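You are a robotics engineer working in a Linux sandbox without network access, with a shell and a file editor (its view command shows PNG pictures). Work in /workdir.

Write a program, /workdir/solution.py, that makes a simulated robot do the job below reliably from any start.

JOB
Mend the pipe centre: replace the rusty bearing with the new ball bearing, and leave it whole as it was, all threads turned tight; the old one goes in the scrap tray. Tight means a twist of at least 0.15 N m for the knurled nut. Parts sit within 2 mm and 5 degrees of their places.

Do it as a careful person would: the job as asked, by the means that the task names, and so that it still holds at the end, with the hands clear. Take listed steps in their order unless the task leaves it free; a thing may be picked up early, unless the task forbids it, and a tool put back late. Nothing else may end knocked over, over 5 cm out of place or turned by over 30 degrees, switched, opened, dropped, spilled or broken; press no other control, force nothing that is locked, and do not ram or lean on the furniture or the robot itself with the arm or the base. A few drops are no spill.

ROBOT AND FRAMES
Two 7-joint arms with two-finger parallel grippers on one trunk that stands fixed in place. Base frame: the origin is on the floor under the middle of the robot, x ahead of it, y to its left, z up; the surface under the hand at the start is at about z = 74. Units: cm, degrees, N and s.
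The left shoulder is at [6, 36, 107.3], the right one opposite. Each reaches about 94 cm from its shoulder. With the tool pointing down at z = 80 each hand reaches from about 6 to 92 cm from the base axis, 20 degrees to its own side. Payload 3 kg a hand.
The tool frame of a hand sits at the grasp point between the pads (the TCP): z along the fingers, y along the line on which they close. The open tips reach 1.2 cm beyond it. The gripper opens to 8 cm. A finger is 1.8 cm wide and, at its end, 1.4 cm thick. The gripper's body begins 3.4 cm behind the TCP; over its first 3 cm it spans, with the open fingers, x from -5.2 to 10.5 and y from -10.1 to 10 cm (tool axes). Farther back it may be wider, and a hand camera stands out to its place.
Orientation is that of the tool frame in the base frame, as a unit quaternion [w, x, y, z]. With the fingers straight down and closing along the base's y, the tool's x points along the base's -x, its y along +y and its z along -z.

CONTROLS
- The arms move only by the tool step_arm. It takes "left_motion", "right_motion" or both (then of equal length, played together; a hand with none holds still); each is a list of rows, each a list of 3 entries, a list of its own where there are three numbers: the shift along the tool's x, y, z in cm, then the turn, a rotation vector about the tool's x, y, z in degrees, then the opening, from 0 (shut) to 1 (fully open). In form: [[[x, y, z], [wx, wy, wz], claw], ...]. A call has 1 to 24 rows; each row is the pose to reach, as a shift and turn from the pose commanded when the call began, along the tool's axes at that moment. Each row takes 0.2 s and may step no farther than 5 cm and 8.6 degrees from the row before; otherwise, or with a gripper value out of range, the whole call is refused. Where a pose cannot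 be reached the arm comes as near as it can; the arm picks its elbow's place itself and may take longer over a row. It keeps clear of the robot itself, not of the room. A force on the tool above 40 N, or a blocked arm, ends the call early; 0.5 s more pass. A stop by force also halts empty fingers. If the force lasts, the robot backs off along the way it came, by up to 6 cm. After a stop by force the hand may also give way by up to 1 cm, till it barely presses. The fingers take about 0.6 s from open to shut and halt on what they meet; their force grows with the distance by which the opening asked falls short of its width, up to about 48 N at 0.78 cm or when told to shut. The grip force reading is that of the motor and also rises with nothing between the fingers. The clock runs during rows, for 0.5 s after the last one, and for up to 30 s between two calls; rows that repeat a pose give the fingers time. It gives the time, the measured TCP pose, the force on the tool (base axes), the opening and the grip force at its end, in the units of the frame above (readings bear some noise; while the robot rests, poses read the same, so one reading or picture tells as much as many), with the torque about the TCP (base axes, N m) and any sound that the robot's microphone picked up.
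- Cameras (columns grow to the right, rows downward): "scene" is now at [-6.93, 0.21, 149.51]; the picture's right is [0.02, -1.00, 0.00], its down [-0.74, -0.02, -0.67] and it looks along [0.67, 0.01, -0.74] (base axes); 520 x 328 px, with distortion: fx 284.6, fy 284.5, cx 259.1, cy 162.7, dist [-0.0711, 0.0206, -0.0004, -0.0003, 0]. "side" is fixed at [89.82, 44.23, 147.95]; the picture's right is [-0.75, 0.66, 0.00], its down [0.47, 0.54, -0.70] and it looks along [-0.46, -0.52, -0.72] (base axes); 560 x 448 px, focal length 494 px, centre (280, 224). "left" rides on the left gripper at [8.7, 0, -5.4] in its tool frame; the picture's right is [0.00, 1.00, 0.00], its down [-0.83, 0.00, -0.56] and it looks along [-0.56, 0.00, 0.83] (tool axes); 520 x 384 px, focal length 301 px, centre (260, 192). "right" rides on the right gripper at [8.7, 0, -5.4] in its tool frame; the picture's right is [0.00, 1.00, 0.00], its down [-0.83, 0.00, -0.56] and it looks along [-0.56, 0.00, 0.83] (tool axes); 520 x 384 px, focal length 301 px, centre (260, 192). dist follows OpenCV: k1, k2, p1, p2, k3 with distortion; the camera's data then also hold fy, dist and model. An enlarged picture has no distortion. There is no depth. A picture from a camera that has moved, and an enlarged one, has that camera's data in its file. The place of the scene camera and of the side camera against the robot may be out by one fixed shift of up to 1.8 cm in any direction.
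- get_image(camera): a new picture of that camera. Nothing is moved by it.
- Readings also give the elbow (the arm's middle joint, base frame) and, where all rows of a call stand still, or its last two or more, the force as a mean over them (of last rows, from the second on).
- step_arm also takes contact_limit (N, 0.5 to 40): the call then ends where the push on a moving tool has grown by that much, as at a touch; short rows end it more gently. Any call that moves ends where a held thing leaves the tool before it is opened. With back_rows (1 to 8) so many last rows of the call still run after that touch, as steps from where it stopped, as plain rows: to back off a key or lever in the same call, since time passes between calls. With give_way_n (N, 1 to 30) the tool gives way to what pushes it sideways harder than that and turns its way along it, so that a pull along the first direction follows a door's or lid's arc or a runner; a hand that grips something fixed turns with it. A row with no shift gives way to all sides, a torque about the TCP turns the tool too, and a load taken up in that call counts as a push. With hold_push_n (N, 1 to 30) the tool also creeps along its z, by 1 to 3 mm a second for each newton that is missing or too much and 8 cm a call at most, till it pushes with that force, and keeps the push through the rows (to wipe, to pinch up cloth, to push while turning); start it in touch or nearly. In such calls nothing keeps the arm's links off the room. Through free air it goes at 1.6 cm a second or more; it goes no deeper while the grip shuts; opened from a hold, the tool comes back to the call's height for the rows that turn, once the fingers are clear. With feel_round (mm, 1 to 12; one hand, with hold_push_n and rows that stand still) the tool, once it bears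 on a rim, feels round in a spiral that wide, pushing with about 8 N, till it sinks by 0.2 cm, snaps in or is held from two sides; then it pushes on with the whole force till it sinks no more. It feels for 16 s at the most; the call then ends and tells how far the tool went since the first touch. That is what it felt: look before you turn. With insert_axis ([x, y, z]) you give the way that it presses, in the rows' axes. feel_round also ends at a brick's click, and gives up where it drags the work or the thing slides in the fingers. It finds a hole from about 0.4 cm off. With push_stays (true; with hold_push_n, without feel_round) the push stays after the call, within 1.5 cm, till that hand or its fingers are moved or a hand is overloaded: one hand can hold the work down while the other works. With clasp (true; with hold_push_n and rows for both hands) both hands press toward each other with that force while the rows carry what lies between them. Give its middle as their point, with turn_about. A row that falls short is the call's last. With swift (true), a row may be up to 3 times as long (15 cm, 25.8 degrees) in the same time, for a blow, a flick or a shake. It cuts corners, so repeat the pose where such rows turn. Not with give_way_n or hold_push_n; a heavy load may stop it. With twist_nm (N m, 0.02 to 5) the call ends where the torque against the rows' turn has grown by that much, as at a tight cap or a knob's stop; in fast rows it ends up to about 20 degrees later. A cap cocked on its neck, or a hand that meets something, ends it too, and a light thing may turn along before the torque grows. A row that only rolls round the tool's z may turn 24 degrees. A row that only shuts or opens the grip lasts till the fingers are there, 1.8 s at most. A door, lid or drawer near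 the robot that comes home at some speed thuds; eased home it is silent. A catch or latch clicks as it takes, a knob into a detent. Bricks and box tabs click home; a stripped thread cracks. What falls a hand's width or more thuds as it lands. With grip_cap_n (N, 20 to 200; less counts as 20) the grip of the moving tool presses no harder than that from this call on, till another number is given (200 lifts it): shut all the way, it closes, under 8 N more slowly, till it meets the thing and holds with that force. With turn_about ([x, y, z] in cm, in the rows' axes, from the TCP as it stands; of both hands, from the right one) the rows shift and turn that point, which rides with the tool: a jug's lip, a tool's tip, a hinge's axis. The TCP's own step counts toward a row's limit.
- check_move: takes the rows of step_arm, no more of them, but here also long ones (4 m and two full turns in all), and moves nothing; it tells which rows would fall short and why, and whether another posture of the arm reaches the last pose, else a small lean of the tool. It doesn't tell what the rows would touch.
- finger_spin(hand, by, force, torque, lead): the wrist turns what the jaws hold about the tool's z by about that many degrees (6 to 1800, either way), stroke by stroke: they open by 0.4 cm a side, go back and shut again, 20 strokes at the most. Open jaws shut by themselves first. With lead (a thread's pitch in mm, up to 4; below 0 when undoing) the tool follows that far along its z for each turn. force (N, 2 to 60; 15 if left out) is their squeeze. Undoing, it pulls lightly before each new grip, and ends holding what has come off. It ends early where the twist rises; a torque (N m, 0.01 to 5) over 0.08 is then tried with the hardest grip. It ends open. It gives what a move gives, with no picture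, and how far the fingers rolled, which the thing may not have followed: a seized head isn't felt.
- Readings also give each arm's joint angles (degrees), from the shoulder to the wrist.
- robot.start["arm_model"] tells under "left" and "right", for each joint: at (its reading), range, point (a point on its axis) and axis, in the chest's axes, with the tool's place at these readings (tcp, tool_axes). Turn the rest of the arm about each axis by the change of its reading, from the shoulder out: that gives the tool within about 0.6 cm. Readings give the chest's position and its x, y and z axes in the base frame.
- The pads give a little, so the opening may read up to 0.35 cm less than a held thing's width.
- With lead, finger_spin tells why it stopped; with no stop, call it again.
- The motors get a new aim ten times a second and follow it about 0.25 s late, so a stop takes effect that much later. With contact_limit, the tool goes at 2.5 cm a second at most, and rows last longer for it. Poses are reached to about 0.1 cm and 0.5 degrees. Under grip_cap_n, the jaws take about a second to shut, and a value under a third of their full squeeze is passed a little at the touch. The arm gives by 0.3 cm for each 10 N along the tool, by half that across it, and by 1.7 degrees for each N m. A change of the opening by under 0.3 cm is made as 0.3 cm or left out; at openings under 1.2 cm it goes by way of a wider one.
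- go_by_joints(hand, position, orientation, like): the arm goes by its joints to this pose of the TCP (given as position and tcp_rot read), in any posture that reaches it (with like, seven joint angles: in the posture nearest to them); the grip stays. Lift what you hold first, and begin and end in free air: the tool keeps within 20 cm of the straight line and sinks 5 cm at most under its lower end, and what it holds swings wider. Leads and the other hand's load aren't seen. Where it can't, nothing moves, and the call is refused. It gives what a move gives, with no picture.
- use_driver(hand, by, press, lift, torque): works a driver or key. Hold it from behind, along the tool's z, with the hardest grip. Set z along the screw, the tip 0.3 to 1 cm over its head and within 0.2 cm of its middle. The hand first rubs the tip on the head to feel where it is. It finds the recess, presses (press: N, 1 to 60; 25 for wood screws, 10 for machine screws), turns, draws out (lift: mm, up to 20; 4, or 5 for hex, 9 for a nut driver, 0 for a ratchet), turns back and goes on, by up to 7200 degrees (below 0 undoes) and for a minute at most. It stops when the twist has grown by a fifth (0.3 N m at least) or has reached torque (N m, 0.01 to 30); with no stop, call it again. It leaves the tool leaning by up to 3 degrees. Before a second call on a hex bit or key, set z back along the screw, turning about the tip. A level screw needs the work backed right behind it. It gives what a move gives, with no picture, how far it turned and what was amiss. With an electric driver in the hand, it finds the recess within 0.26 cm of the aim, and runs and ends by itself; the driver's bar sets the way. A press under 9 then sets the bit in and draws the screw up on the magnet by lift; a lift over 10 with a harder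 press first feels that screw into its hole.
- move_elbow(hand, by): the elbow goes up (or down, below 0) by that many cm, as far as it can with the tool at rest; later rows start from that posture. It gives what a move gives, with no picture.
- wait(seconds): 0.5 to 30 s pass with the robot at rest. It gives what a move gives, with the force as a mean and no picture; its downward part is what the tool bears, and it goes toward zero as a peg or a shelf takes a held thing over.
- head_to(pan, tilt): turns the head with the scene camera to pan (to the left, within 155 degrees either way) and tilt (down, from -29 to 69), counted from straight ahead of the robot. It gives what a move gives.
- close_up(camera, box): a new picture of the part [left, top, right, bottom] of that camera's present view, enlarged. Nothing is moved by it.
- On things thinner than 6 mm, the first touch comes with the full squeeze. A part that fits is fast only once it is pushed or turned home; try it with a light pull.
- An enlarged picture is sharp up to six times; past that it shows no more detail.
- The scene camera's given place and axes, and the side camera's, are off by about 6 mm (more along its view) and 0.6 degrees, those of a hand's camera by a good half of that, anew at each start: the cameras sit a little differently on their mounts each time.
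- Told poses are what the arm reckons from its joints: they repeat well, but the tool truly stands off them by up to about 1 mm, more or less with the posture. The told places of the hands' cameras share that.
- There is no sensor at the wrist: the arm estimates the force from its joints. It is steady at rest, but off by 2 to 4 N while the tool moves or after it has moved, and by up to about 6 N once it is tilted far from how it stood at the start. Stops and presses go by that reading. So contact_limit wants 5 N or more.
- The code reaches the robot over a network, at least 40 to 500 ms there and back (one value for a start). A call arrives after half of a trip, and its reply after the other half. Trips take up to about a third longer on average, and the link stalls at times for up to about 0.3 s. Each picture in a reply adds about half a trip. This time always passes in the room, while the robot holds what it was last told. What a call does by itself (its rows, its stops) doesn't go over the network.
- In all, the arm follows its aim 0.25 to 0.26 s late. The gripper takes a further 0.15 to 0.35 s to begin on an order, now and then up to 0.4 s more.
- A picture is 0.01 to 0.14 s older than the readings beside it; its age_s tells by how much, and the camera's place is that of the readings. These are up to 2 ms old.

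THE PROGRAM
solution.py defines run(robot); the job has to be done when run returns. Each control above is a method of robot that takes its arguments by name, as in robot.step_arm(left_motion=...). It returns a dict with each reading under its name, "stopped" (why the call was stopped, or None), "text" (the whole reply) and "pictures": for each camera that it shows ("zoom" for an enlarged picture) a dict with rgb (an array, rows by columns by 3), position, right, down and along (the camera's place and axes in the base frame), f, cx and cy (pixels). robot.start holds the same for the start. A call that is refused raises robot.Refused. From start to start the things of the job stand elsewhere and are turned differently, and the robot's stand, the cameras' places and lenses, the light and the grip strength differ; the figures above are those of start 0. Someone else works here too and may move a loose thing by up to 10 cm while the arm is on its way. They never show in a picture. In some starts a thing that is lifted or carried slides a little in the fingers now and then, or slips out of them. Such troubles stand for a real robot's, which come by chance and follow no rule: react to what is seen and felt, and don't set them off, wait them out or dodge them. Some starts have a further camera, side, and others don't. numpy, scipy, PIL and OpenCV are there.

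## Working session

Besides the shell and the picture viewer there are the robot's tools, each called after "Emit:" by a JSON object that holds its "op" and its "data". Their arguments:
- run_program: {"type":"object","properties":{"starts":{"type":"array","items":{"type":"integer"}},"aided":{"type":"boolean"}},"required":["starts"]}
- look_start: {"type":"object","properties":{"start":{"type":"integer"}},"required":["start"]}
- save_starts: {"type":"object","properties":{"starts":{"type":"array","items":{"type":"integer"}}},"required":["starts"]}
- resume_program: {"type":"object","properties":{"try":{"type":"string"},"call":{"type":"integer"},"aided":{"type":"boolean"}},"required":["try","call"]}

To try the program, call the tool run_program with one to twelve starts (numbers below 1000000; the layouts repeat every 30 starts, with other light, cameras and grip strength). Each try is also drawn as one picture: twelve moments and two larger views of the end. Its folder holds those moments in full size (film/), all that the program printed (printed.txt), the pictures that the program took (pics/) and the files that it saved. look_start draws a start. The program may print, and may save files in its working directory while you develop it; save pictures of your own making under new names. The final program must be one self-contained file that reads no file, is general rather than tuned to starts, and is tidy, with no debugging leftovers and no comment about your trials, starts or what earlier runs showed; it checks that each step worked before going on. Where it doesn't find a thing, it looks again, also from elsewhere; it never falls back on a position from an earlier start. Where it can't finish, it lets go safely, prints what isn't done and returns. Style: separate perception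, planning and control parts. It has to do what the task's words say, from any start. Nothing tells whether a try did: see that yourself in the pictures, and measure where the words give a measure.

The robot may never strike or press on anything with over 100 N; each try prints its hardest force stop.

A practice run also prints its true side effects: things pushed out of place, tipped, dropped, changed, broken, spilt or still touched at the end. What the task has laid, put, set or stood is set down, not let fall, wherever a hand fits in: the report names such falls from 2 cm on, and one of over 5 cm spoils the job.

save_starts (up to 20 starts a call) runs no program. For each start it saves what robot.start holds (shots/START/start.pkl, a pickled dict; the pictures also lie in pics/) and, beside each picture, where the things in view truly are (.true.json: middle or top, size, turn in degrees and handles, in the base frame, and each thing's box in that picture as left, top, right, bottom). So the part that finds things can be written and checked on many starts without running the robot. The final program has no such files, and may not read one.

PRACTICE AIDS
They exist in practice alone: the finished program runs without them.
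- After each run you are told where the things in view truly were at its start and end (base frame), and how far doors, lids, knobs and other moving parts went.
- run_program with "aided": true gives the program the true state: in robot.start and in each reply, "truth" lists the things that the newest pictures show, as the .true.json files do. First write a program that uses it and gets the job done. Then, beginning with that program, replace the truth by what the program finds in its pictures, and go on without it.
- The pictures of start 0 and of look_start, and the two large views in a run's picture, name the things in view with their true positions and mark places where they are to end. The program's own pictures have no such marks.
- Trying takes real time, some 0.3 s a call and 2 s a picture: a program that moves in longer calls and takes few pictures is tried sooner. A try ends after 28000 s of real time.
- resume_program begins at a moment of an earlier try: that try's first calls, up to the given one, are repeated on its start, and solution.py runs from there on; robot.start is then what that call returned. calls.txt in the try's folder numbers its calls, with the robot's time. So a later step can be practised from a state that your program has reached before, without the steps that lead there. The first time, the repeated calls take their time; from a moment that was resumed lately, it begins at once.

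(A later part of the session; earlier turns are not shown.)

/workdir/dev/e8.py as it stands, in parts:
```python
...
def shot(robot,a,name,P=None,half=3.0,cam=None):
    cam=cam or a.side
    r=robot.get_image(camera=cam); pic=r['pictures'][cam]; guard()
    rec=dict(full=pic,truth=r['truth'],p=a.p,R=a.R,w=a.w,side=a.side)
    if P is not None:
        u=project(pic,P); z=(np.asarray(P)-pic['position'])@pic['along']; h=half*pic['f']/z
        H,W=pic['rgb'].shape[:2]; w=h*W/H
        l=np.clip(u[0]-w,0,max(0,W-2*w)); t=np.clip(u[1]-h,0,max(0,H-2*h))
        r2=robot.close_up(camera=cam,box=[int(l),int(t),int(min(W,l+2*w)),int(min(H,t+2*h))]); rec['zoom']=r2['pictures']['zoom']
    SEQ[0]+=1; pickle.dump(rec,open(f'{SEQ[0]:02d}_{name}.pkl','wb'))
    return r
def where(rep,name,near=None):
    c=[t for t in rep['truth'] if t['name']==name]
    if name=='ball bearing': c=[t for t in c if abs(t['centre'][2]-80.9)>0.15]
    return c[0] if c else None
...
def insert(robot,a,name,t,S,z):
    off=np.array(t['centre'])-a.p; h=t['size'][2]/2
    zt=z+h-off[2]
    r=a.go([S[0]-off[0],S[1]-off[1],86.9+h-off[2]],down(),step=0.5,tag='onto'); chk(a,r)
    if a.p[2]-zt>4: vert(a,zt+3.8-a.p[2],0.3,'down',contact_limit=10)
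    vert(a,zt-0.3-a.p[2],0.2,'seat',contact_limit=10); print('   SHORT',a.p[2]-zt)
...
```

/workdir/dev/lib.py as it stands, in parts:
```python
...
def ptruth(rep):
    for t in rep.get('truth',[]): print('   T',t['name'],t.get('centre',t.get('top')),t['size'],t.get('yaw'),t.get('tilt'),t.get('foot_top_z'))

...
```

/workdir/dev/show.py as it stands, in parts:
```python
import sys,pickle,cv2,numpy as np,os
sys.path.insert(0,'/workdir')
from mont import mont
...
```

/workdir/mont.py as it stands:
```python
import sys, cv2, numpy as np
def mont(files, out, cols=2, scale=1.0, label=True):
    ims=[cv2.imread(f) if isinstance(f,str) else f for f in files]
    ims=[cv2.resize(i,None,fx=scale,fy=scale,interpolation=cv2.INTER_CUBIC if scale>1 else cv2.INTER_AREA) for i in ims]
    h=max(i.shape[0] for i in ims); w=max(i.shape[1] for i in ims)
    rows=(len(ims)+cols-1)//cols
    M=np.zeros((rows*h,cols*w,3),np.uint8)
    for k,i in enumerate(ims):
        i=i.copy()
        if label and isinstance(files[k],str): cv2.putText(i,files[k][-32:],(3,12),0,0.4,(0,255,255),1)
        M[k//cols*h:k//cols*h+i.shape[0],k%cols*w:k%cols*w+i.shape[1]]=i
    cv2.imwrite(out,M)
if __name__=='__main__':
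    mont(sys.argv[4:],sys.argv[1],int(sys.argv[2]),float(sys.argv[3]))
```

View /tmp/m.png

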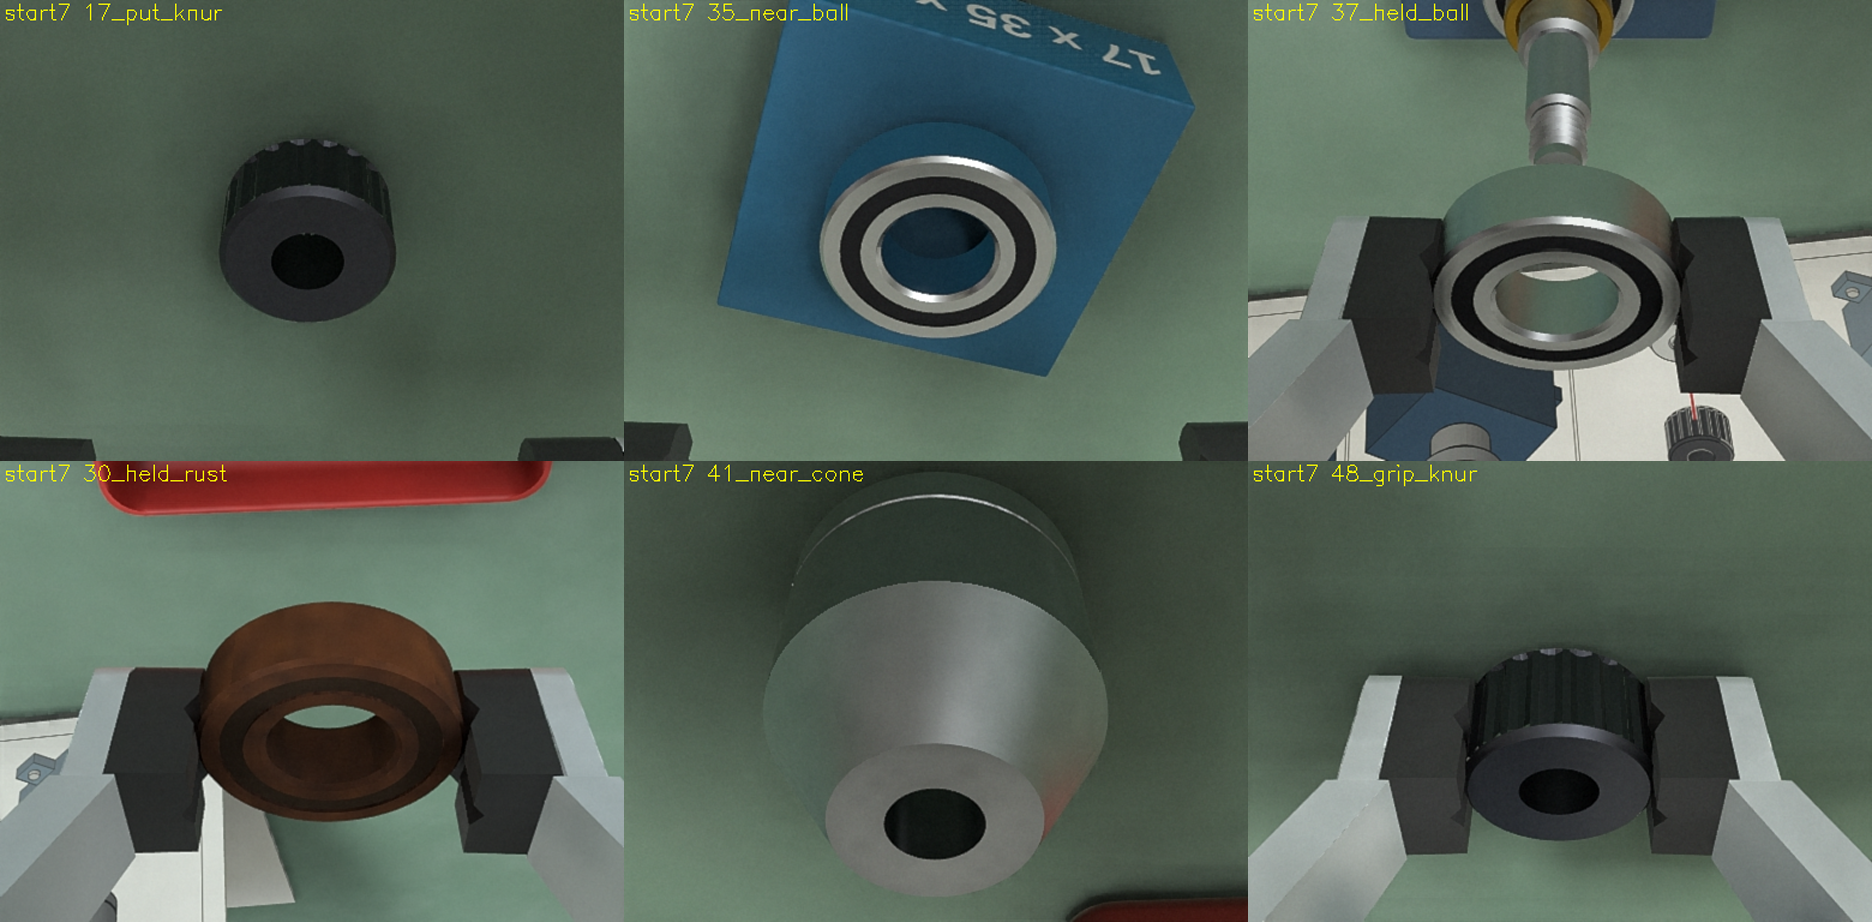

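```bash
mkdir -p /workdir/src; cd /workdir/src; cat > a_head.py <<'E'
"""Mends the pipe centre: swaps its rusty bearing for the new one and closes it again.

Lengths are in cm, angles in degrees, and places in the robot's base frame.
"""
from dataclasses import dataclass, field, replace

import cv2
import numpy as np
from scipy.optimize import least_squares
from scipy.spatial.transform import Rotation

# ---------------------------------------------------------------------------
# The things of the job
# ---------------------------------------------------------------------------

UP = np.array([0.0, 0.0, 1.0])
TABLE = 74.0


@dataclass(frozen=True)
class Part:
    """A turned part. Heights along its axis count from its middle."""
    name: str
    profile: tuple   # corners (radius, height) of its outer shape, from foot to top
    creases: tuple   # those corners that also show against the part itself
    marks: tuple     # circles on its faces: (radius, height, 1 if lighter outside, else -1)
    outside: int     # 1 if all around it is lighter, 0 if that may be either way
    seat: float      # its middle above the table when it is in place on the spindle
    grip: float      # where the tool holds it, above its middle
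    opening: float   # how far the fingers open round it

    @property
    def radius(self):
        return max(r for r, _ in self.profile)

    @property
    def half(self):
        return self.profile[-1][1]


def both_faces(height, *circles):
    return tuple((r, z, sign) for r, sign in circles for z in (height, -height))


BEARING = ((1.68, -0.5), (1.75, -0.43), (1.75, 0.43), (1.68, 0.5))
NUT = Part("knurled nut", ((1.28, -0.7), (1.29, 0.6), (1.2, 0.7)), (),
           both_faces(0.7, (0.51, 1)), 1, 12.3, 0.6, 4.6)
CONE = Part("cone head", ((2.5, -2.65), (2.5, 0.5), (1.3, 2.65)), (1, 2),
            ((0.62, 2.65, 1), (1.76, -2.65, 1)), 0, 8.85, 0.7, 8.0)
OLD = Part("rusty bearing", BEARING, (), both_faces(0.5, (1.45, 1), (1.13, -1)), 0, 9.1, 0.78, 5.6)
NEW = replace(OLD, name="new bearing")


@dataclass
class Pose:
    """Where a part is: its middle, and its axis from foot to top."""
    centre: np.ndarray
    axis: np.ndarray = field(default_factory=UP.copy)
    quality: float = 0.0

    @property
    def lean(self):
        return float(np.degrees(np.arccos(np.clip(self.axis[2], -1, 1))))


def unit(v):
    return v / np.maximum(np.linalg.norm(v, axis=-1, keepdims=True), 1e-9)


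def turn(vector):
    """The rotation matrix of a rotation vector in degrees."""
    return Rotation.from_rotvec(np.asarray(vector, float), degrees=True).as_matrix()


def frame_round(axis):
    """Three axes, as columns, of which the last is the given one."""
    first = unit(np.cross([0.0, 1.0, 0.0] if abs(axis[1]) < 0.8 else [1.0, 0.0, 0.0], axis))
    return np.column_stack([first, np.cross(axis, first), axis])


E
cat > b_fit.py <<'E'
# ---------------------------------------------------------------------------
# Perception: pictures, and the outlines of parts fitted to them
# ---------------------------------------------------------------------------

class View:
    """An undistorted picture and its camera, corrected by the error of the camera's mount."""

    def __init__(self, picture, mount=np.zeros(6)):
        self.rgb = cv2.GaussianBlur(picture["rgb"].astype(np.float32), (0, 0), 1.0)
        self.told_eye = np.array(picture["position"], float)
        self.told_axes = np.column_stack([picture[k] for k in ("right", "down", "along")])
        self.focal = float(picture["f"])
        self.middle = np.array([picture["cx"], picture["cy"]], float)
        self.size = np.array(self.rgb.shape[1::-1])
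        self.remount(mount)

    def remount(self, mount):
        self.eye = self.told_eye + self.told_axes @ mount[:3]
        self.axes = self.told_axes @ turn(mount[3:])

    def project(self, points):
        local = (np.asarray(points, float) - self.eye) @ self.axes
        return self.middle + self.focal * local[..., :2] / np.maximum(local[..., 2:], 0.5)

    def on_level(self, pixels, z):
        """The points at height z that these pixels show."""
        flat = (np.asarray(pixels, float) - self.middle) / self.focal
        rays = flat @ self.axes[:, :2].T + self.axes[:, 2]
        return self.eye + rays * (z - self.eye[2]) / np.minimum(rays[..., 2:], -0.02)

    def scale(self, point):
        """Pixels to the cm at a point."""
        return self.focal / max((point - self.eye) @ self.axes[:, 2], 0.5)

    def shows(self, pixels, margin=2):
        return np.all((pixels > margin) & (pixels < self.size - 1 - margin), axis=-1)

    def sample(self, pixels, image=None):
        """Values at a two-dimensional array of pixels."""
        return cv2.remap(self.rgb if image is None else image, pixels.astype(np.float32), None,
                         cv2.INTER_LINEAR, borderMode=cv2.BORDER_REPLICATE)


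def outline(part, pose, view, spacing=0.15):
    """The part's edges that a view shows.

    Gives their points in the part's own axes, their normals in the picture, and
    the sign of the step in brightness along each normal (0 where it is unknown).
    """
    frame = frame_round(pose.axis)
    eye = (view.eye - pose.centre) @ frame
    corners = np.array(part.profile)
    sides = np.diff(corners, axis=0)
    faces = np.vstack([[0, -1], unit(np.column_stack([sides[:, 1], -sides[:, 0]])), [0, 1]])
    pieces = []

    def circle(radius, height):
        angles = np.linspace(0, 2 * np.pi, int(2 * np.pi * radius / spacing) + 6, endpoint=False)
        radial = np.column_stack([np.cos(angles), np.sin(angles), 0 * angles])
        return radial, radius * radial + height * UP

    def add(points, tangents, outward, sign, keep):
        pieces.append([a[keep] for a in (points, tangents, outward, np.full(len(points), sign))])

    for index, (radius, height) in enumerate(corners):
        radial, points = circle(radius, height)
        below, above = (n[0] * radial + n[1] * UP for n in faces[index:index + 2])
        lit = [np.sum(n * (eye - points), axis=1) > 0 for n in (below, above)]
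        add(points, np.cross(UP, radial), below + above, part.outside, lit[0] != lit[1])
        if index in part.creases:
            add(points, np.cross(UP, radial), below + above, 0, lit[0] & lit[1])
    for radius, height, sign in part.marks:
        radial, points = circle(radius, height)
        facing = np.sign(height) * unit(eye - points)[:, 2] > 0.2
        add(points, np.cross(UP, radial), radial, sign, facing)
    for (radius, height), side, normal in zip(corners, sides, faces[1:]):
        cosine = (radius + normal[1] / normal[0] * (height - eye[2])) / max(np.hypot(*eye[:2]), 1e-6)
        steps = np.linspace(0, 1, int(np.hypot(*side) / spacing) + 2)[1:-1, None]
        for way in (1, -1) if abs(cosine) < 0.95 else ():
            angle = np.arctan2(eye[1], eye[0]) + way * np.arccos(cosine)
            radial = np.array([np.cos(angle), np.sin(angle), 0])
            along = side[0] * radial + side[1] * UP
            points = radius * radial + height * UP + steps * along
            add(points, along + 0 * points, radial + 0 * points, part.outside, slice(None))

    points, tangents, outward, signs = (np.concatenate(column) for column in zip(*pieces))
    across = np.cross(tangents, points - eye)
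    across *= np.sign(np.sum(across * outward, axis=1, keepdims=True))
    normals = unit(across @ frame.T @ view.axes[:, :2])
    keep = view.shows(view.project(pose.centre + points @ frame.T))
    return points[keep], normals[keep], signs[keep]


def placed(points, pose):
    return pose.centre + points @ frame_round(pose.axis).T


def edge_step(inner, outer, signs):
    """How clearly colours step from inner to outer in the expected way."""
    change = outer - inner
    return np.where(signs == 0, np.sqrt(np.mean(change ** 2, axis=-1)), signs * change.mean(axis=-1))


def snap(view, part, pose, reach):
    """Slides the outline over the picture, at the part's height, to where it fits best."""
    points, normals, signs = outline(part, pose, view, spacing=0.3)
    if len(points) < 12:
        return replace(pose, quality=0.0)
    scale = view.scale(pose.centre)
    gap = max(1.5, 0.08 * scale)
    span = np.arange(-np.floor(reach * scale / gap), np.floor(reach * scale / gap) + 1) * gap
    shifts = np.stack(np.meshgrid(span, span), axis=-1).reshape(-1, 1, 2)
    pixels = view.project(placed(points, pose)) + shifts
    inner, outer = (view.sample(pixels + way * gap * normals) for way in (-1, 1))
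    steps = edge_step(inner, outer, signs) / (np.mean(inner + outer, axis=-1) + 20)
    scores = np.clip(steps / 0.1, -1, 1).mean(axis=1)
    best = np.argmax(scores)
    centre = view.on_level(view.project(pose.centre) + shifts[best, 0], pose.centre[2])
    return Pose(centre, pose.axis, float(scores[best]))


def match(view, part, pose, reach):
    """Looks for the picture's edges within reach pixels of the outline.

    Gives the outline's points and normals, the edges found, and which of them are clear.
    """
    points, normals, signs = outline(part, pose, view)
    if len(points) == 0:
        return points, normals, normals, np.zeros(0, bool)
    pixels = view.project(placed(points, pose))
    offsets = np.arange(-np.ceil(reach) - 2, np.ceil(reach) + 3)
    strips = pixels[:, None] + offsets[:, None] * normals[:, None]
    along = normals[:, None, ::-1] * [1, -1]
    colours = sum(view.sample(strips + k * along) for k in (-2, 0, 2)) / 3
    steps = edge_step(colours[:, :-2], colours[:, 2:], signs[:, None])
    peaks = (steps[:, 1:-1] >= steps[:, :-2]) & (steps[:, 1:-1] >= steps[:, 2:])
    nearness = np.exp(-(offsets[2:-2] / reach) ** 2)
    best = np.argmax(peaks * np.sqrt(np.maximum(steps[:, 1:-1], 0)) * nearness, axis=1)
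    rows = np.arange(len(best))
    before, peak, after = (steps[rows, best + k] for k in range(3))
    fine = np.clip(0.5 * (after - before) / np.maximum(2 * peak - before - after, 1e-6), -0.5, 0.5)
    edges = pixels + (offsets[best + 2] + fine)[:, None] * normals
    clear = peaks[rows, best] & (peak > 1.5 + 0.025 * colours[rows, best + 2].mean(axis=-1))
    return points, normals, edges, clear


def fit(views, part, arrange, spread, reach=0.25):
    """Finds the unknowns for which the part's outline lies on the edges in all views.

    arrange(unknowns) gives the part's pose; spread tells how large each unknown may be.
    Gives the unknowns and the share of the outline that is borne out.
    """
    spread = np.asarray(spread, float)
    unknowns = np.zeros(len(spread))

    def misses(pose, matches):
        return np.concatenate([np.sum((view.project(placed(points, pose)) - edges) * normals, axis=1)
                               for view, (points, normals, edges, _) in zip(views, matches)])

    for share in (1.0, 0.6, 0.3, 0.15, 0.0):
        pose = arrange(unknowns)
        reaches = [max(2.0, share * reach * view.scale(pose.centre)) for view in views]
        matches = [match(view, part, pose, r) for view, r in zip(views, reaches)]
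        clear = np.concatenate([m[3] for m in matches])
        if clear.sum() < 10:
            return unknowns, 0.0

        def residuals(scaled, noise=0.25 * max(reaches)):
            miss = misses(arrange(scaled * spread), matches)[clear] / noise
            return np.concatenate([0.4 * np.sign(miss) * np.sqrt(np.log1p(miss ** 2)), scaled])

        unknowns = least_squares(residuals, unknowns / spread, max_nfev=12).x * spread
    return unknowns, float(np.mean(clear & (np.abs(misses(arrange(unknowns), matches)) < 1.3)))


def refine(views, part, guess, shift=(1.0, 1.0, 0.01), lean=0.01, reach=0.25):
    """The pose near a guess that fits the views; shift and lean tell how far it may differ."""
    frame = frame_round(guess.axis)

    def arrange(unknowns):
        return Pose(guess.centre + unknowns[:3], turn(frame[:, :2] @ unknowns[3:]) @ guess.axis)

    unknowns, quality = fit(views, part, arrange, [*shift, lean, lean], reach)
    return replace(arrange(unknowns), quality=quality)


def calibrate(views, part, guess):
    """Finds a hand camera's mount error, and the place of an upright part seen from all round."""
    sightings = [refine([view], part, snap(view, part, guess, 1.2), (1.0, 1.0, 0.5)) for view in views]
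    seen = [view.project(pose.centre) for view, pose in zip(views, sightings)]
    spread = np.array([0.4, 0.4, 0.4, 0.4, 0.4, 0.4, 2.0, 2.0])

    def arrange(unknowns):
        for view in views:
            view.remount(unknowns[:6])
        return Pose(guess.centre + [*unknowns[6:], 0])

    def residuals(scaled):
        centre = arrange(scaled * spread).centre
        return np.concatenate([(view.project(centre) - pixel) / 3 for view, pixel in zip(views, seen)]
                              + [scaled])

    rough = least_squares(residuals, np.zeros(8), loss="soft_l1").x * spread
    step, quality = fit(views, part, lambda step: arrange(rough + step), spread, 0.15)
    return (rough + step)[:6], replace(arrange(rough + step), quality=quality)


E
cat > ../dev/t.py <<'E'
import sys,glob,pickle,time,os
import numpy as np
np.set_printoptions(precision=2,suppress=True,linewidth=170)
exec(''.join(open(f).read() for f in sorted(glob.glob('/workdir/src/[a-d]_*.py'))))
sys.path.insert(0,'/workdir')
from mont import mont
DIRS=sorted(glob.glob('/workdir/runs/01[12]_start*'))
def load(f): return pickle.load(open(f,'rb'))
def tr(r,name):
    c=[t for t in r['truth'] if t['name']==name and (name!='ball bearing' or abs(t['centre'][2]-80.9)>0.15)]
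    return c[0] if c else None
def draw(view,part,pose,txt=''):
    im=np.clip(view.rgb[...,::-1]**0.8*3.3,0,255).astype(np.uint8).copy()
    p,n,e,c=match(view,part,pose,2.0)
    px=view.project(placed(p,pose))
    for a,b,k,nn in zip(px,e,c,n):
        ok=k and abs((a-b)@nn)<1.3
        cv2.circle(im,(int(a[0]*16),int(a[1]*16)),20,(0,255,0) if ok else (0,0,255),-1,cv2.LINE_AA,4)
    cv2.putText(im,txt,(3,16),0,0.55,(0,255,255),1)
    return im
E
cat > ../dev/t1.py <<'E'
exec(open('/workdir/dev/t.py').read())
M={};ims=[]
for d in DIRS:
    for side in('left','right'):
        rs=[load(f) for f in sorted(glob.glob(d+f'/*_{side}_*.pkl'))]
        S=np.array(tr(rs[0],'knurled nut')['centre']); S[:2]=np.round(S[:2])
        vs=[View(r['zoom']) for r in rs]; t=time.time()
        m,p=calibrate(vs,NUT,Pose(S+[0.3,-0.3,0]))
        each=[refine([v],NUT,p,(1,1,0.01)) for v in vs]
        print(d[-11:],side[0],m,p.centre-S,round(p.quality,2),np.array([np.linalg.norm(e.centre-p.centre) for e in each]),round(time.time()-t,1))
        M[d,side]=m
        if side=='right' and len(ims)<8: ims+=[draw(v,NUT,e) for v,e in list(zip(vs,each))[:4]]
pickle.dump(M,open('/tmp/mounts.pkl','wb')); mont(ims,'/tmp/m.png',4,0.9)
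E
cd ..; python3 dev/t1.py
```

```text
/011_start1 l [-0.11  0.31  0.33  0.05  0.28  0.2 ] [-0.09  0.04  0.  ] 0.61 [0.   0.02 0.02 0.01 0.   0.07] 0.9
/011_start1 r [-0.18 -0.16 -0.38  0.15  0.09  0.01] [ 0.01 -0.    0.  ] 0.62 [0.01 0.01 0.   0.04 0.02 0.04] 0.9
011_start13 l [-0.08 -0.07  0.66  0.48  0.17  0.13] [-0.08 -0.11  0.  ] 0.7 [0.   0.02 0.01 0.05 0.01 0.01] 0.9
011_start13 r [-0.12  0.02  0.01  0.14  0.03 -0.01] [-0.05  0.03  0.  ] 0.64 [0.   0.02 0.02 0.01 0.03 0.03] 0.9
/011_start2 l [ 0.27  0.27 -0.4   0.66  0.05 -0.02] [-0.08 -0.03  0.  ] 0.65 [0.   0.03 0.   0.03 0.02 0.  ] 0.9
/011_start2 r [ 0.33  0.07 -0.63 -0.05  0.09 -0.05] [-0.03  0.05  0.  ] 0.61 [0.   0.01 0.01 0.01 0.04 0.  ] 0.9
012_start10 l [ 0.13  0.01  0.28 -0.14  0.07  0.09] [0.08 0.01 0.  ] 0.64 [0.   0.06 0.   0.   0.01 0.01] 0.8
012_start10 r [0.02 0.11 0.26 0.27 0.36 0.29] [ 0.05 -0.06  0.  ] 0.64 [0.   0.01 0.01 0.03 0.01 0.01] 0.9
012_start11 l [-0.17  0.12  0.75 -0.04  0.13  0.14] [0.11 0.03 0.  ] 0.61 [0.   0.02 0.   0.01 0.04 0.01] 0.9
012_start11 r [0.15 0.07 0.17 0.03 0.23 0.24] [ 0.   -0.05  0.  ] 0.58 [0.01 0.01 0.02 0.03 0.04 0.01] 0.9
012_start12 l [ 0.04 -0.2   1.01  0.49  0.26  0.15] [-0.01  0.16  0.  ] 0.62 [0.   0.05 0.01 0.04 0.   0.03] 0.9
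012_start12 r [ 0.14 -0.51  1.09  0.39 -0.32 -0.27] [0.02 0.   0.  ] 0.59 [0.   0.04 0.02 0.02 0.   0.01] 1.0
012_start14 l [-0.06 -0.31 -0.11  0.46  0.05 -0.05] [0.14 0.01 0.  ] 0.68 [0.   0.02 0.02 0.02 0.01 0.01] 0.9
012_start14 r [-0.04 -0.16 -0.05  0.26 -0.25 -0.15] [ 0.03 -0.07  0.  ] 0.59 [0.   0.02 0.01 0.06 0.04 0.02] 0.9
/012_start3 l [ 0.03 -0.25  0.19  0.53  0.11 -0.  ] [-0.13 -0.16  0.  ] 0.64 [0.01 0.02 0.02 0.   0.03 0.02] 0.8
/012_start3 r [-0.21  0.36  0.46 -0.03 -0.05  0.05] [-0.01 -0.02  0.  ] 0.61 [0.   0.03 0.03 0.01 0.04 0.  ] 0.8
012_start31 l [ 0.02 -0.1   0.48 -0.04 -0.14 -0.1 ] [ 0.06 -0.05  0.  ] 0.6 [0.   0.02 0.01 0.07 0.01 0.03] 0.8
012_start31 r [-0.02 -0.11 -0.42 -0.15  0.22  0.12] [ 0.01 -0.09  0.  ] 0.6 [0.   0.01 0.05 0.   0.04 0.  ] 0.9
/012_start4 l [-0.03  0.23  0.09  0.23 -0.22 -0.06] [-0.06 -0.12  0.  ] 0.66 [0.   0.03 0.01 0.01 0.02 0.02] 0.8
/012_start4 r [ 0.07 -0.04 -0.12 -0.18  0.29  0.13] [-0.09  0.01  0.  ] 0.63 [0.01 0.02 0.01 0.02 0.01 0.02] 0.8
/012_start5 l [-0.09 -0.28  0.42  0.65  0.4   0.26] [0.08 0.16 0.  ] 0.68 [0.   0.01 0.01 0.03 0.02 0.  ] 0.9
/012_start5 r [0.27 0.2  0.33 0.34 0.06 0.02] [0.01 0.01 0.  ] 0.62 [0.01 0.01 0.02 0.01 0.03 0.01] 0.9
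/012_start6 l [-0.11 -0.11 -0.68 -0.09 -0.23 -0.08] [-0.2   0.03  0.  ] 0.65 [0.   0.   0.05 0.02 0.02 0.01] 0.9
/012_start6 r [ 0.06  0.07  0.27 -0.15  0.02  0.03] [-0.12  0.12  0.  ] 0.56 [0.   0.01 0.   0.03 0.01 0.06] 0.9
/012_start7 l [-0.24  0.21  0.37  0.05 -0.32 -0.18] [-0.06 -0.13  0.  ] 0.62 [0.   0.03 0.02 0.05 0.01 0.03] 0.9
/012_start7 r [0.04 0.02 0.01 0.29 0.19 0.17] [-0.05 -0.01  0.  ] 0.59 [0.   0.05 0.05 0.04 0.01 0.  ] 0.8
/012_start8 l [-0.17  0.03 -0.56  0.58 -0.02  0.01] [ 0.06 -0.05  0.  ] 0.74 [0.   0.01 0.02 0.02 0.01 0.02] 0.8
/012_start8 r [ 0.44 -0.1   0.52 -0.24 -0.   -0.06] [-0.02 -0.09  0.  ] 0.63 [0.   0.04 0.04 0.01 0.02 0.01] 0.8
/012_start9 l [-0.05 -0.16  0.12  0.15  0.1   0.01] [-0.04  0.01  0.  ] 0.72 [0.   0.01 0.01 0.01 0.01 0.  ] 0.8
/012_start9 r [-0.07 -0.03  0.85 -0.04 -0.   -0.01] [ 0.05 -0.06  0.  ] 0.59 [0.01 0.01 0.01 0.01 0.02 0.03] 0.8
```

View /tmp/m.png

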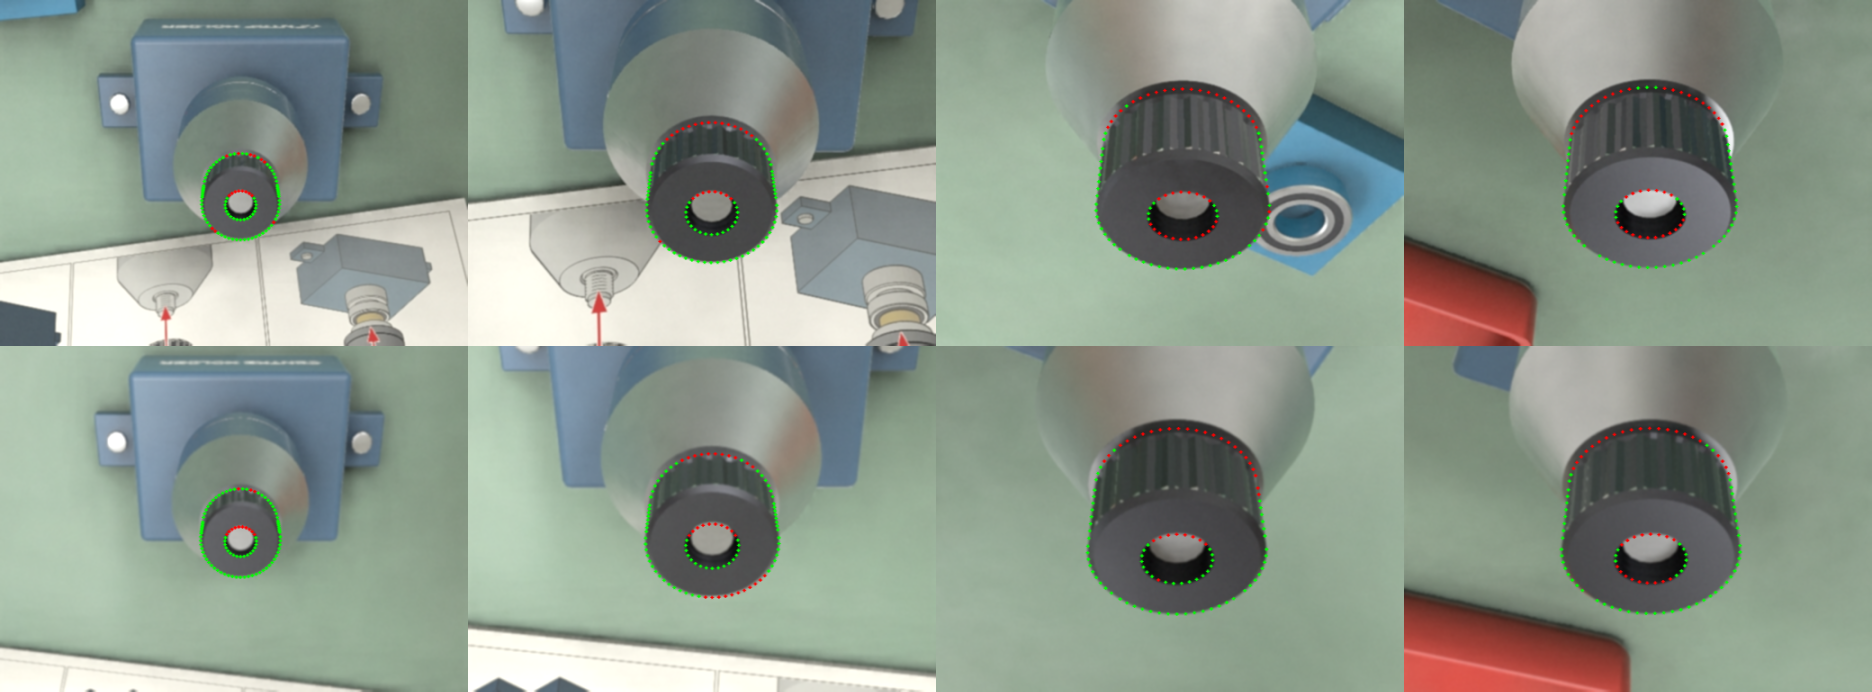

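```bash
cd /workdir; cat > dev/t2.py <<'E'
exec(open('/workdir/dev/t.py').read())
from scipy.sparse import lil_matrix,coo_matrix
from scipy.sparse.linalg import lsqr
M=pickle.load(open('/tmp/mounts.pkl','rb'))
ON=Part('on',((1.3,-0.8),(1.29,0.6),(1.2,0.7)),(),((0.52,0.7,1),),1,12.3,.6,4)
parts={'on':ON,'knur':NUT,'cone':CONE,'ball':NEW,'rust':OLD}
names={'on':'knurled nut','knur':'knurled nut','cone':'cone head','ball':'ball bearing','rust':'rusty bearing'}
obs=[]
for d in DIRS:
    for f in sorted(glob.glob(d+'/*.pkl')):
        b=os.path.basename(f)[3:-4].split('_')
        if b[0] in('left','right'): k='on'
        elif b[0] in('near','far','put','on'): k=b[1]
        else: continue
        r=load(f); t=tr(r,names[k])
        if t is None or t['tilt']>1: continue
        c=np.array(t['centre']); z=t['foot_top_z'][0]; c[2]=z+parts[k].half
        v=View(r['zoom'],M[d,r['side']])
        if not v.shows(v.project(c),60): continue
        p=refine([v],parts[k],Pose(c),(0.3,0.3,0.001))
        obs.append(dict(v=v,k=k,p=p,m=(d,r['side']),g=(d,r['side'],'S') if z>79 and k!='knur' else f,z=(k,z)))
print(len(obs))
G={}
for o in obs: G.setdefault(o['g'],o['p'].centre[:2].copy())
Z={o['z']:0. for o in obs}
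for it in range(4):
    idx={};rows=[];cols=[];vals=[];rhs=[]
    def col(k): return idx.setdefault(k,len(idx))
    n=0; st={}
    for o in obs:
        v=o['v']; v.remount(M[o['m']]); part=parts[o['k']]
        pose=Pose(np.array([*G[o['g']],o['z'][1]+part.half+Z[o['z']]]))
        off=refine([v],part,pose,(0.05,0.05,0.001),reach=0.1).centre-pose.centre
        P,N,E,C=match(v,part,Pose(pose.centre+off),4)
        P,N,E=P[C],N[C],E[C]
        f=lambda PP,c=pose.centre: np.sum((v.project(c+PP)-E)*N,1)
        r0=f(P); w=1/np.sqrt(1+(f(P+off)/0.8)**2)/0.8*0.4
        J={}
        for i in range(2): J[o['g'],i]=(f(P+np.eye(3)[i]*1e-3)-r0)/1e-3; J['view',id(o),i]=J[o['g'],i]
        dz=(f(P+UP*1e-3)-r0)/1e-3; J['z',o['z']]=dz
        rad=unit(P*[1,1,0]); dr=(f(P+rad*1e-3)-r0)/1e-3
        R=np.hypot(P[:,0],P[:,1])
        for kind,lst in(('p',part.profile),('m',part.marks)):
            for i,q in enumerate(lst):
                s=(abs(R-q[0])<1e-4)&(abs(P[:,2]-q[1])<1e-4)
                J[o['k'],kind,i,0]=dr*s; J[o['k'],kind,i,1]=dz*s
        for i in range(6):
            v.remount(M[o['m']]+np.eye(6)[i]*1e-3); J[o['m'],i]=(f(P)-r0)/1e-3
        for k,j in J.items():
            nz=np.nonzero(j)[0]; rows+=list(n+nz); cols+=[col(k)]*len(nz); vals+=list((j*w)[nz])
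        rhs+=list(-r0*w); n+=len(r0)
    for k,c in list(idx.items()):
        if k[0]=='view': s,x=0.03,0
        elif k[0]=='z': s,x=(0.002 if k[1][1]<77 else 0.05),Z[k[1]]
        elif k[0] in parts:
            s,x=0.1,0
            pr=parts[k[0]]
            if k[3]==1 and (k[1]=='m' or k[2]==len(pr.profile)-1): s=1e-4
        elif k[0] in M: s,x=0.35,M[k[0]][k[1]]
        else: s,x=1,0
        rows.append(n);cols.append(c);vals.append(1/s);rhs.append(-x/s);n+=1
    A=coo_matrix((vals,(rows,cols))).tocsr(); x=np.linalg.solve((A.T@A).toarray(),A.T@np.array(rhs))
    D={k:[[list(q) for q in p.profile],[list(q) for q in p.marks]] for k,p in parts.items()}
    for k,c in idx.items():
        if k[0]=='view': pass
        elif k[0]=='z': Z[k[1]]+=x[c]
        elif k[0] in parts: D[k[0]][k[1]=='m'][k[2]][k[3]]+=x[c]
        elif k[0] in M: M[k[0]][k[1]]+=x[c]
        else: G[k[0]][k[1]]+=x[c]
    for k in parts:
        D[k][0][-1][1]=parts[k].half
        parts[k]=replace(parts[k],profile=tuple(map(tuple,D[k][0])),marks=tuple(map(tuple,D[k][1])))
for k in parts: print(k,np.round(parts[k].profile,3).tolist(),np.round(parts[k].marks,3).tolist())
print({k:round(v,3) for k,v in Z.items()}); a=np.array(list(M.values())); print(a.mean(0),a.std(0))
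pickle.dump(M,open('/tmp/mounts2.pkl','wb'))
E
time python3 dev/t2.py
```

```text
403
on [[1.249, -0.979], [1.296, 0.586], [1.188, 0.7]] [[0.528, 0.7, 1.0]]
knur [[1.295, -0.595], [1.299, 0.579], [1.186, 0.7]] [[0.526, 0.7, 1.0], [0.51, -0.7, 1.0]]
cone [[2.489, -2.64], [2.492, 0.696], [1.367, 2.65]] [[0.638, 2.65, 1.0], [1.76, -2.65, 1.0]]
ball [[1.68, -0.5], [1.74, -0.444], [1.733, 0.439], [1.682, 0.5]] [[1.439, 0.5, 1.0], [1.45, -0.5, 1.0], [1.142, 0.5, -1.0], [1.13, -0.5, -1.0]]
rust [[1.68, -0.5], [1.737, -0.461], [1.743, 0.425], [1.669, 0.5]] [[1.448, 0.5, 1.0], [1.45, -0.5, 1.0], [1.133, 0.5, -1.0], [1.13, -0.5, -1.0]]
{('on', 85.6): np.float64(-0.026), ('knur', 74.0): np.float64(-0.0), ('cone', 80.2): np.float64(0.021), ('cone', 74.0): np.float64(0.001), ('rust', 82.6): np.float64(-0.002), ('rust', 74.0): np.float64(-0.0), ('rust', 74.4): np.float64(0.0), ('ball', 76.0): np.float64(-0.001), ('ball', 82.6): np.float64(0.004)}
[ 0.01 -0.06  0.17  0.07  0.04  0.03] [0.16 0.2  0.46 0.24 0.17 0.12]
real	1m17.308s
user	1m15.487s
sys	0m1.519s
```

```bash
cd /workdir; python3 - <<'E'
import re
s=open('src/a_head.py').read()
a=s.index('BEARING = ('); b=s.index('NEW = replace')
s=s[:a]+'''NUT = Part("knurled nut", ((1.19, -0.7), (1.297, -0.59), (1.297, 0.59), (1.19, 0.7)), (),
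           both_faces(0.7, (0.526, 1)), 1, 12.28, 0.6, 4.6)
CONE = Part("cone head", ((2.49, -2.65), (2.49, 0.7), (1.367, 2.65)), (1, 2),
            ((0.638, 2.65, 1), (1.76, -2.65, 1)), 0, 8.87, 0.7, 8.0)
OLD = Part("rusty bearing", ((1.675, -0.5), (1.74, -0.44), (1.74, 0.44), (1.675, 0.5)), (),
           both_faces(0.5, (1.443, 1), (1.138, -1)), 0, 9.1, 0.78, 5.6)
'''+s[b:]
open('src/a_head.py','w').write(s)
s=open('src/b_fit.py').read()
s=s.replace("[0.4, 0.4, 0.4, 0.4, 0.4, 0.4, 2.0, 2.0]","[0.25, 0.25, 0.5, 0.3, 0.3, 0.3, 2.0, 2.0]")
open('src/b_fit.py','w').write(s)
E
cat > dev/t3.py <<'E'
exec(open('/workdir/dev/t.py').read())
M=pickle.load(open('/tmp/mounts2.pkl','rb'))
parts={'nut':NUT,'knur':NUT,'cone':CONE,'ball':NEW,'rust':OLD}
names={'nut':'knurled nut','knur':'knurled nut','cone':'cone head','ball':'ball bearing','rust':'rusty bearing'}
res={};ims=[]
for d in DIRS:
    line=''
    for f in sorted(glob.glob(d+'/*.pkl')):
        b=os.path.basename(f)[3:-4].split('_')
        if b[0] not in('grip','held','low','off'): continue
        k=b[1]; r=load(f); t=tr(r,names[k]); part=parts[k]
        if t is None or r['w']<2: continue
        v=View(r['full' if k=='cone' else 'zoom'],M[d,r['side']])
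        g=Pose(r['p']-UP*part.grip)
        c=[refine([v],part,Pose(g.centre-UP*dz),(0.15,0.15,0.3),2.0,0.2) for dz in(0,0.3,0.6)]
        p=max(c,key=lambda p:p.quality)
        e=p.centre-np.array(t['centre']); e[2]=p.centre[2]-t['foot_top_z'][0]-part.half
        res.setdefault(part.name,[]).append([*e,p.lean,p.quality])
        if d[-2:] in('t4','10'): line+=f' {b[0]}{k}{(p.centre-r["p"])@r["R"]}'
        if np.abs(e).max()>0.2 or p.quality<0.45: print(f[-30:],e,p.lean,p.quality); ims.append(draw(v,part,p,f[-24:]))
    if line: print(line)
for k,a in res.items(): a=np.array(a); print(k,len(a),a.mean(0),a.std(0),a.min(0)[-1],a.max(0)[-2])
if ims: mont(ims[:12],'/tmp/m.png',4,0.9)
E
time python3 dev/t3.py
```

```text
uns/011_start1/23_low_cone.pkl [-0.29  0.29  1.24] 1.6794308985653688 0.2784313725490196
 offnut[-0.12  0.03  0.74] heldknur[-0.12 -0.03  0.73] lowknur[-0.11 -0.05  0.73] gripcone[-0.09 -0.01  0.7 ] heldcone[-0.02 -0.02  0.71] lowcone[-0.06 -0.    0.67] griprust[-0.11  0.03  0.73] heldrust[-0.11  0.03  0.79] lowrust[-0.1   0.05  0.73] gripball[ 0.   -0.03  0.8 ] heldball[-0.03 -0.02  0.8 ] gripcone[-0.2  -0.06  0.76] heldcone[-0.16 -0.16  0.86] gripknur[-0.   -0.07  0.6 ] heldknur[-0.02 -0.11  0.68]
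 offnut[-0.02 -0.05  0.66] heldknur[ 0.01 -0.01  0.96] lowknur[0.03 0.02 0.94] gripcone[ 0.05 -0.01  0.72] heldcone[0.07 0.03 0.73] lowcone[0.05 0.   0.71] griprust[ 0.08 -0.15  0.8 ] heldrust[ 0.08 -0.19  0.83] lowrust[ 0.08 -0.14  0.86] gripball[0.03 0.01 0.73] heldball[0.08 0.06 0.76] gripcone[0.06 0.02 0.79] heldcone[-0.   -0.01  0.78] gripknur[ 0.05 -0.01  0.58] gripknur[0.08 0.   0.65] heldknur[ 0.06 -0.02  0.73]
knurled nut 73 [ 0.01 -0.02 -0.02  0.52  0.8 ] [0.05 0.06 0.04 0.3  0.07] 0.6504854368932039 1.1887711578821059
cone head 73 [ 0.02 -0.02  0.03  0.41  0.82] [0.07 0.06 0.15 0.38 0.1 ] 0.2784313725490196 2.7341760624960116
rusty bearing 43 [ 0.01 -0.01 -0.02  0.32  0.88] [0.09 0.09 0.03 0.19 0.06] 0.7777777777777778 0.7512267707517621
new bearing 29 [-0.   -0.01 -0.02  0.21  0.93] [0.06 0.07 0.02 0.12 0.02] 0.8792270531400966 0.5136075955449843
real	0m32.807s
user	0m32.311s
sys	0m0.384s
```

```bash
cd /workdir; cat > dev/t4.py <<'E'
exec(open('/workdir/dev/t.py').read())
M=pickle.load(open('/tmp/mounts2.pkl','rb'))
def chroma(rgb):
    l=np.log(rgb+4); return np.stack([l[...,0]-l[...,1],l[...,2]-l[...,1],l.mean(-1)],-1)
def table(v):
    c=chroma(v.rgb).reshape(-1,3); g=(-(c[:,0]+c[:,1])/2>0.1)&(abs(c[:,0]-c[:,1])<0.4); return np.median(c[g],0)
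T=[];res={}
for d in DIRS:
    for cam,pat in(('scene','*_scene'),('right','*_far_knur'),('right','*_far_ball'),('left','*_held_rust'),('left','*_far_rust'),('left','*_put_rust')):
        f=sorted(glob.glob(d+f'/{pat}.pkl'))
        if not f: continue
        r=load(f[-3 if cam=='scene' else -1]); v=View(r['zoom'] if cam=='scene' else r['full'],M.get((d,cam),np.zeros(6)))
        t=table(v); T.append(t)
        if cam=='scene': continue
        c=(chroma(v.rgb)-t).astype(np.float32)
        S=np.array(tr(load(d+'/01_scene.pkl'),'knurled nut')['centre']);S[2]=0
        def ring(n,r_,dz):
            q=tr(r,n)
            if q is None: return np.zeros((0,3))
            a=np.linspace(0,6.2,12); return np.array(q['centre'])+np.c_[r_*np.cos(a),r_*np.sin(a),dz+0*a]
        for n,P in dict(holder=S+np.array([[-2.7,3.5,78.3],[-2.7,-3.5,78.3],[-3.5,3,75],[-3.5,-3,75]]),carton=ring('bearing carton',2.7,1),tray=ring('scrap tray',4,-1),nut=ring('knurled nut',.9,.7),rust=ring('rusty bearing',1.55,.5),ball=ring('ball bearing',1.58,.5),cone=ring('cone head',1.0,2.65)).items():
            if len(P)==0: continue
            u=v.project(P); ok=v.shows(u)&(u[:,1]<270)
            if ok.sum()>1: res.setdefault(n,[]).append(np.median(v.sample(u[ok][None],c)[0],0))
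        h=cv2.remap(c,(np.array([[[95,345],[425,345]]]) if r['w']>7 else np.array([[[130,370],[390,370]]])).astype(np.float32),None,1)[0]
        res.setdefault('finger',[]).append(h.mean(0))
T=np.array(T); print('table',T.min(0),T.mean(0),T.max(0))
for k,a in res.items(): a=np.array(a); print(k,len(a),np.percentile(a,3,0),np.median(a,0),np.percentile(a,97,0))
ims=[]
for f,key in(('012_start10/33_scene','zoom'),('012_start4/33_scene','zoom'),('012_start10/40_far_cone','full'),('012_start4/40_far_cone','full')):
    v=View(load('runs/'+f+'.pkl')[key]); c=chroma(v.rgb)-table(v)
    for i in range(2): ims.append(cv2.applyColorMap(np.clip(c[...,i]*170+128,0,255).astype(np.uint8),cv2.COLORMAP_TURBO))
mont(ims,'/tmp/m.png',4,0.9)
E
python3 dev/t4.py
```

```text
Traceback (most recent call last):
  File "/workdir/dev/t4.py", line 12, in <module>
    r=load(f[-3 if cam=='scene' else -1]); v=View(r['zoom'] if cam=='scene' else r['full'],M.get((d,cam),np.zeros(6)))
                                                  ~^^^^^^^^
KeyError: 'zoom'
```

View /tmp/m.png

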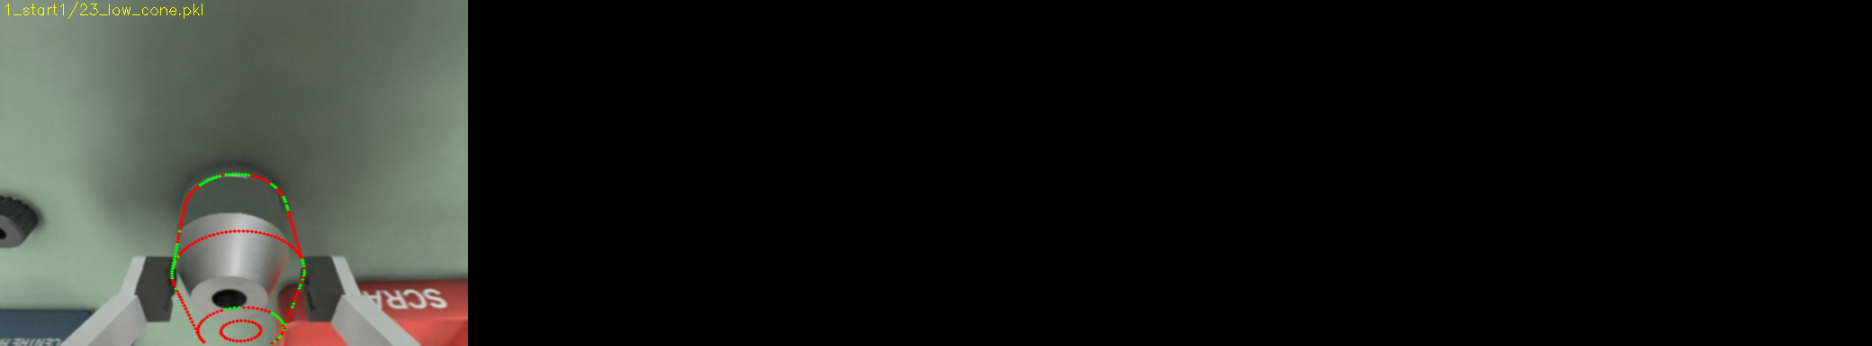

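```bash
cd /workdir; sed -i "s/r=load(f\[-3 if cam=='scene' else -1\])/r=load(f[0 if cam=='scene' else -1])/" dev/t4.py; python3 dev/t4.py
```

```text
table [-0.25 -0.24  4.37] [-0.16 -0.17  4.67] [-0.06 -0.07  4.93]
holder 37 [-0.19  0.24 -0.66] [-0.14  0.33 -0.48] [ 0.    0.35 -0.21]
nut 19 [ 0.14  0.17 -0.9 ] [ 0.15  0.19 -0.71] [ 0.16  0.21 -0.5 ]
rust 43 [ 0.4  -0.23 -0.82] [ 0.62 -0.16 -0.61] [ 0.79 -0.07 -0.35]
cone 1 [0.15 0.15 0.38] [0.15 0.15 0.38] [0.15 0.15 0.38]
finger 71 [ 0.06  0.05 -0.96] [0.14 0.1  0.06] [0.16 0.14 0.3 ]
tray 42 [ 1.07  0.01 -0.6 ] [ 1.13  0.04 -0.44] [ 1.27  0.07 -0.36]
carton 32 [-0.45  0.37 -0.55] [-0.43  0.38 -0.13] [-0.4   0.39  0.01]
ball 19 [ 0.1   0.13 -0.25] [ 0.13  0.14 -0.1 ] [0.14 0.17 0.44]
```

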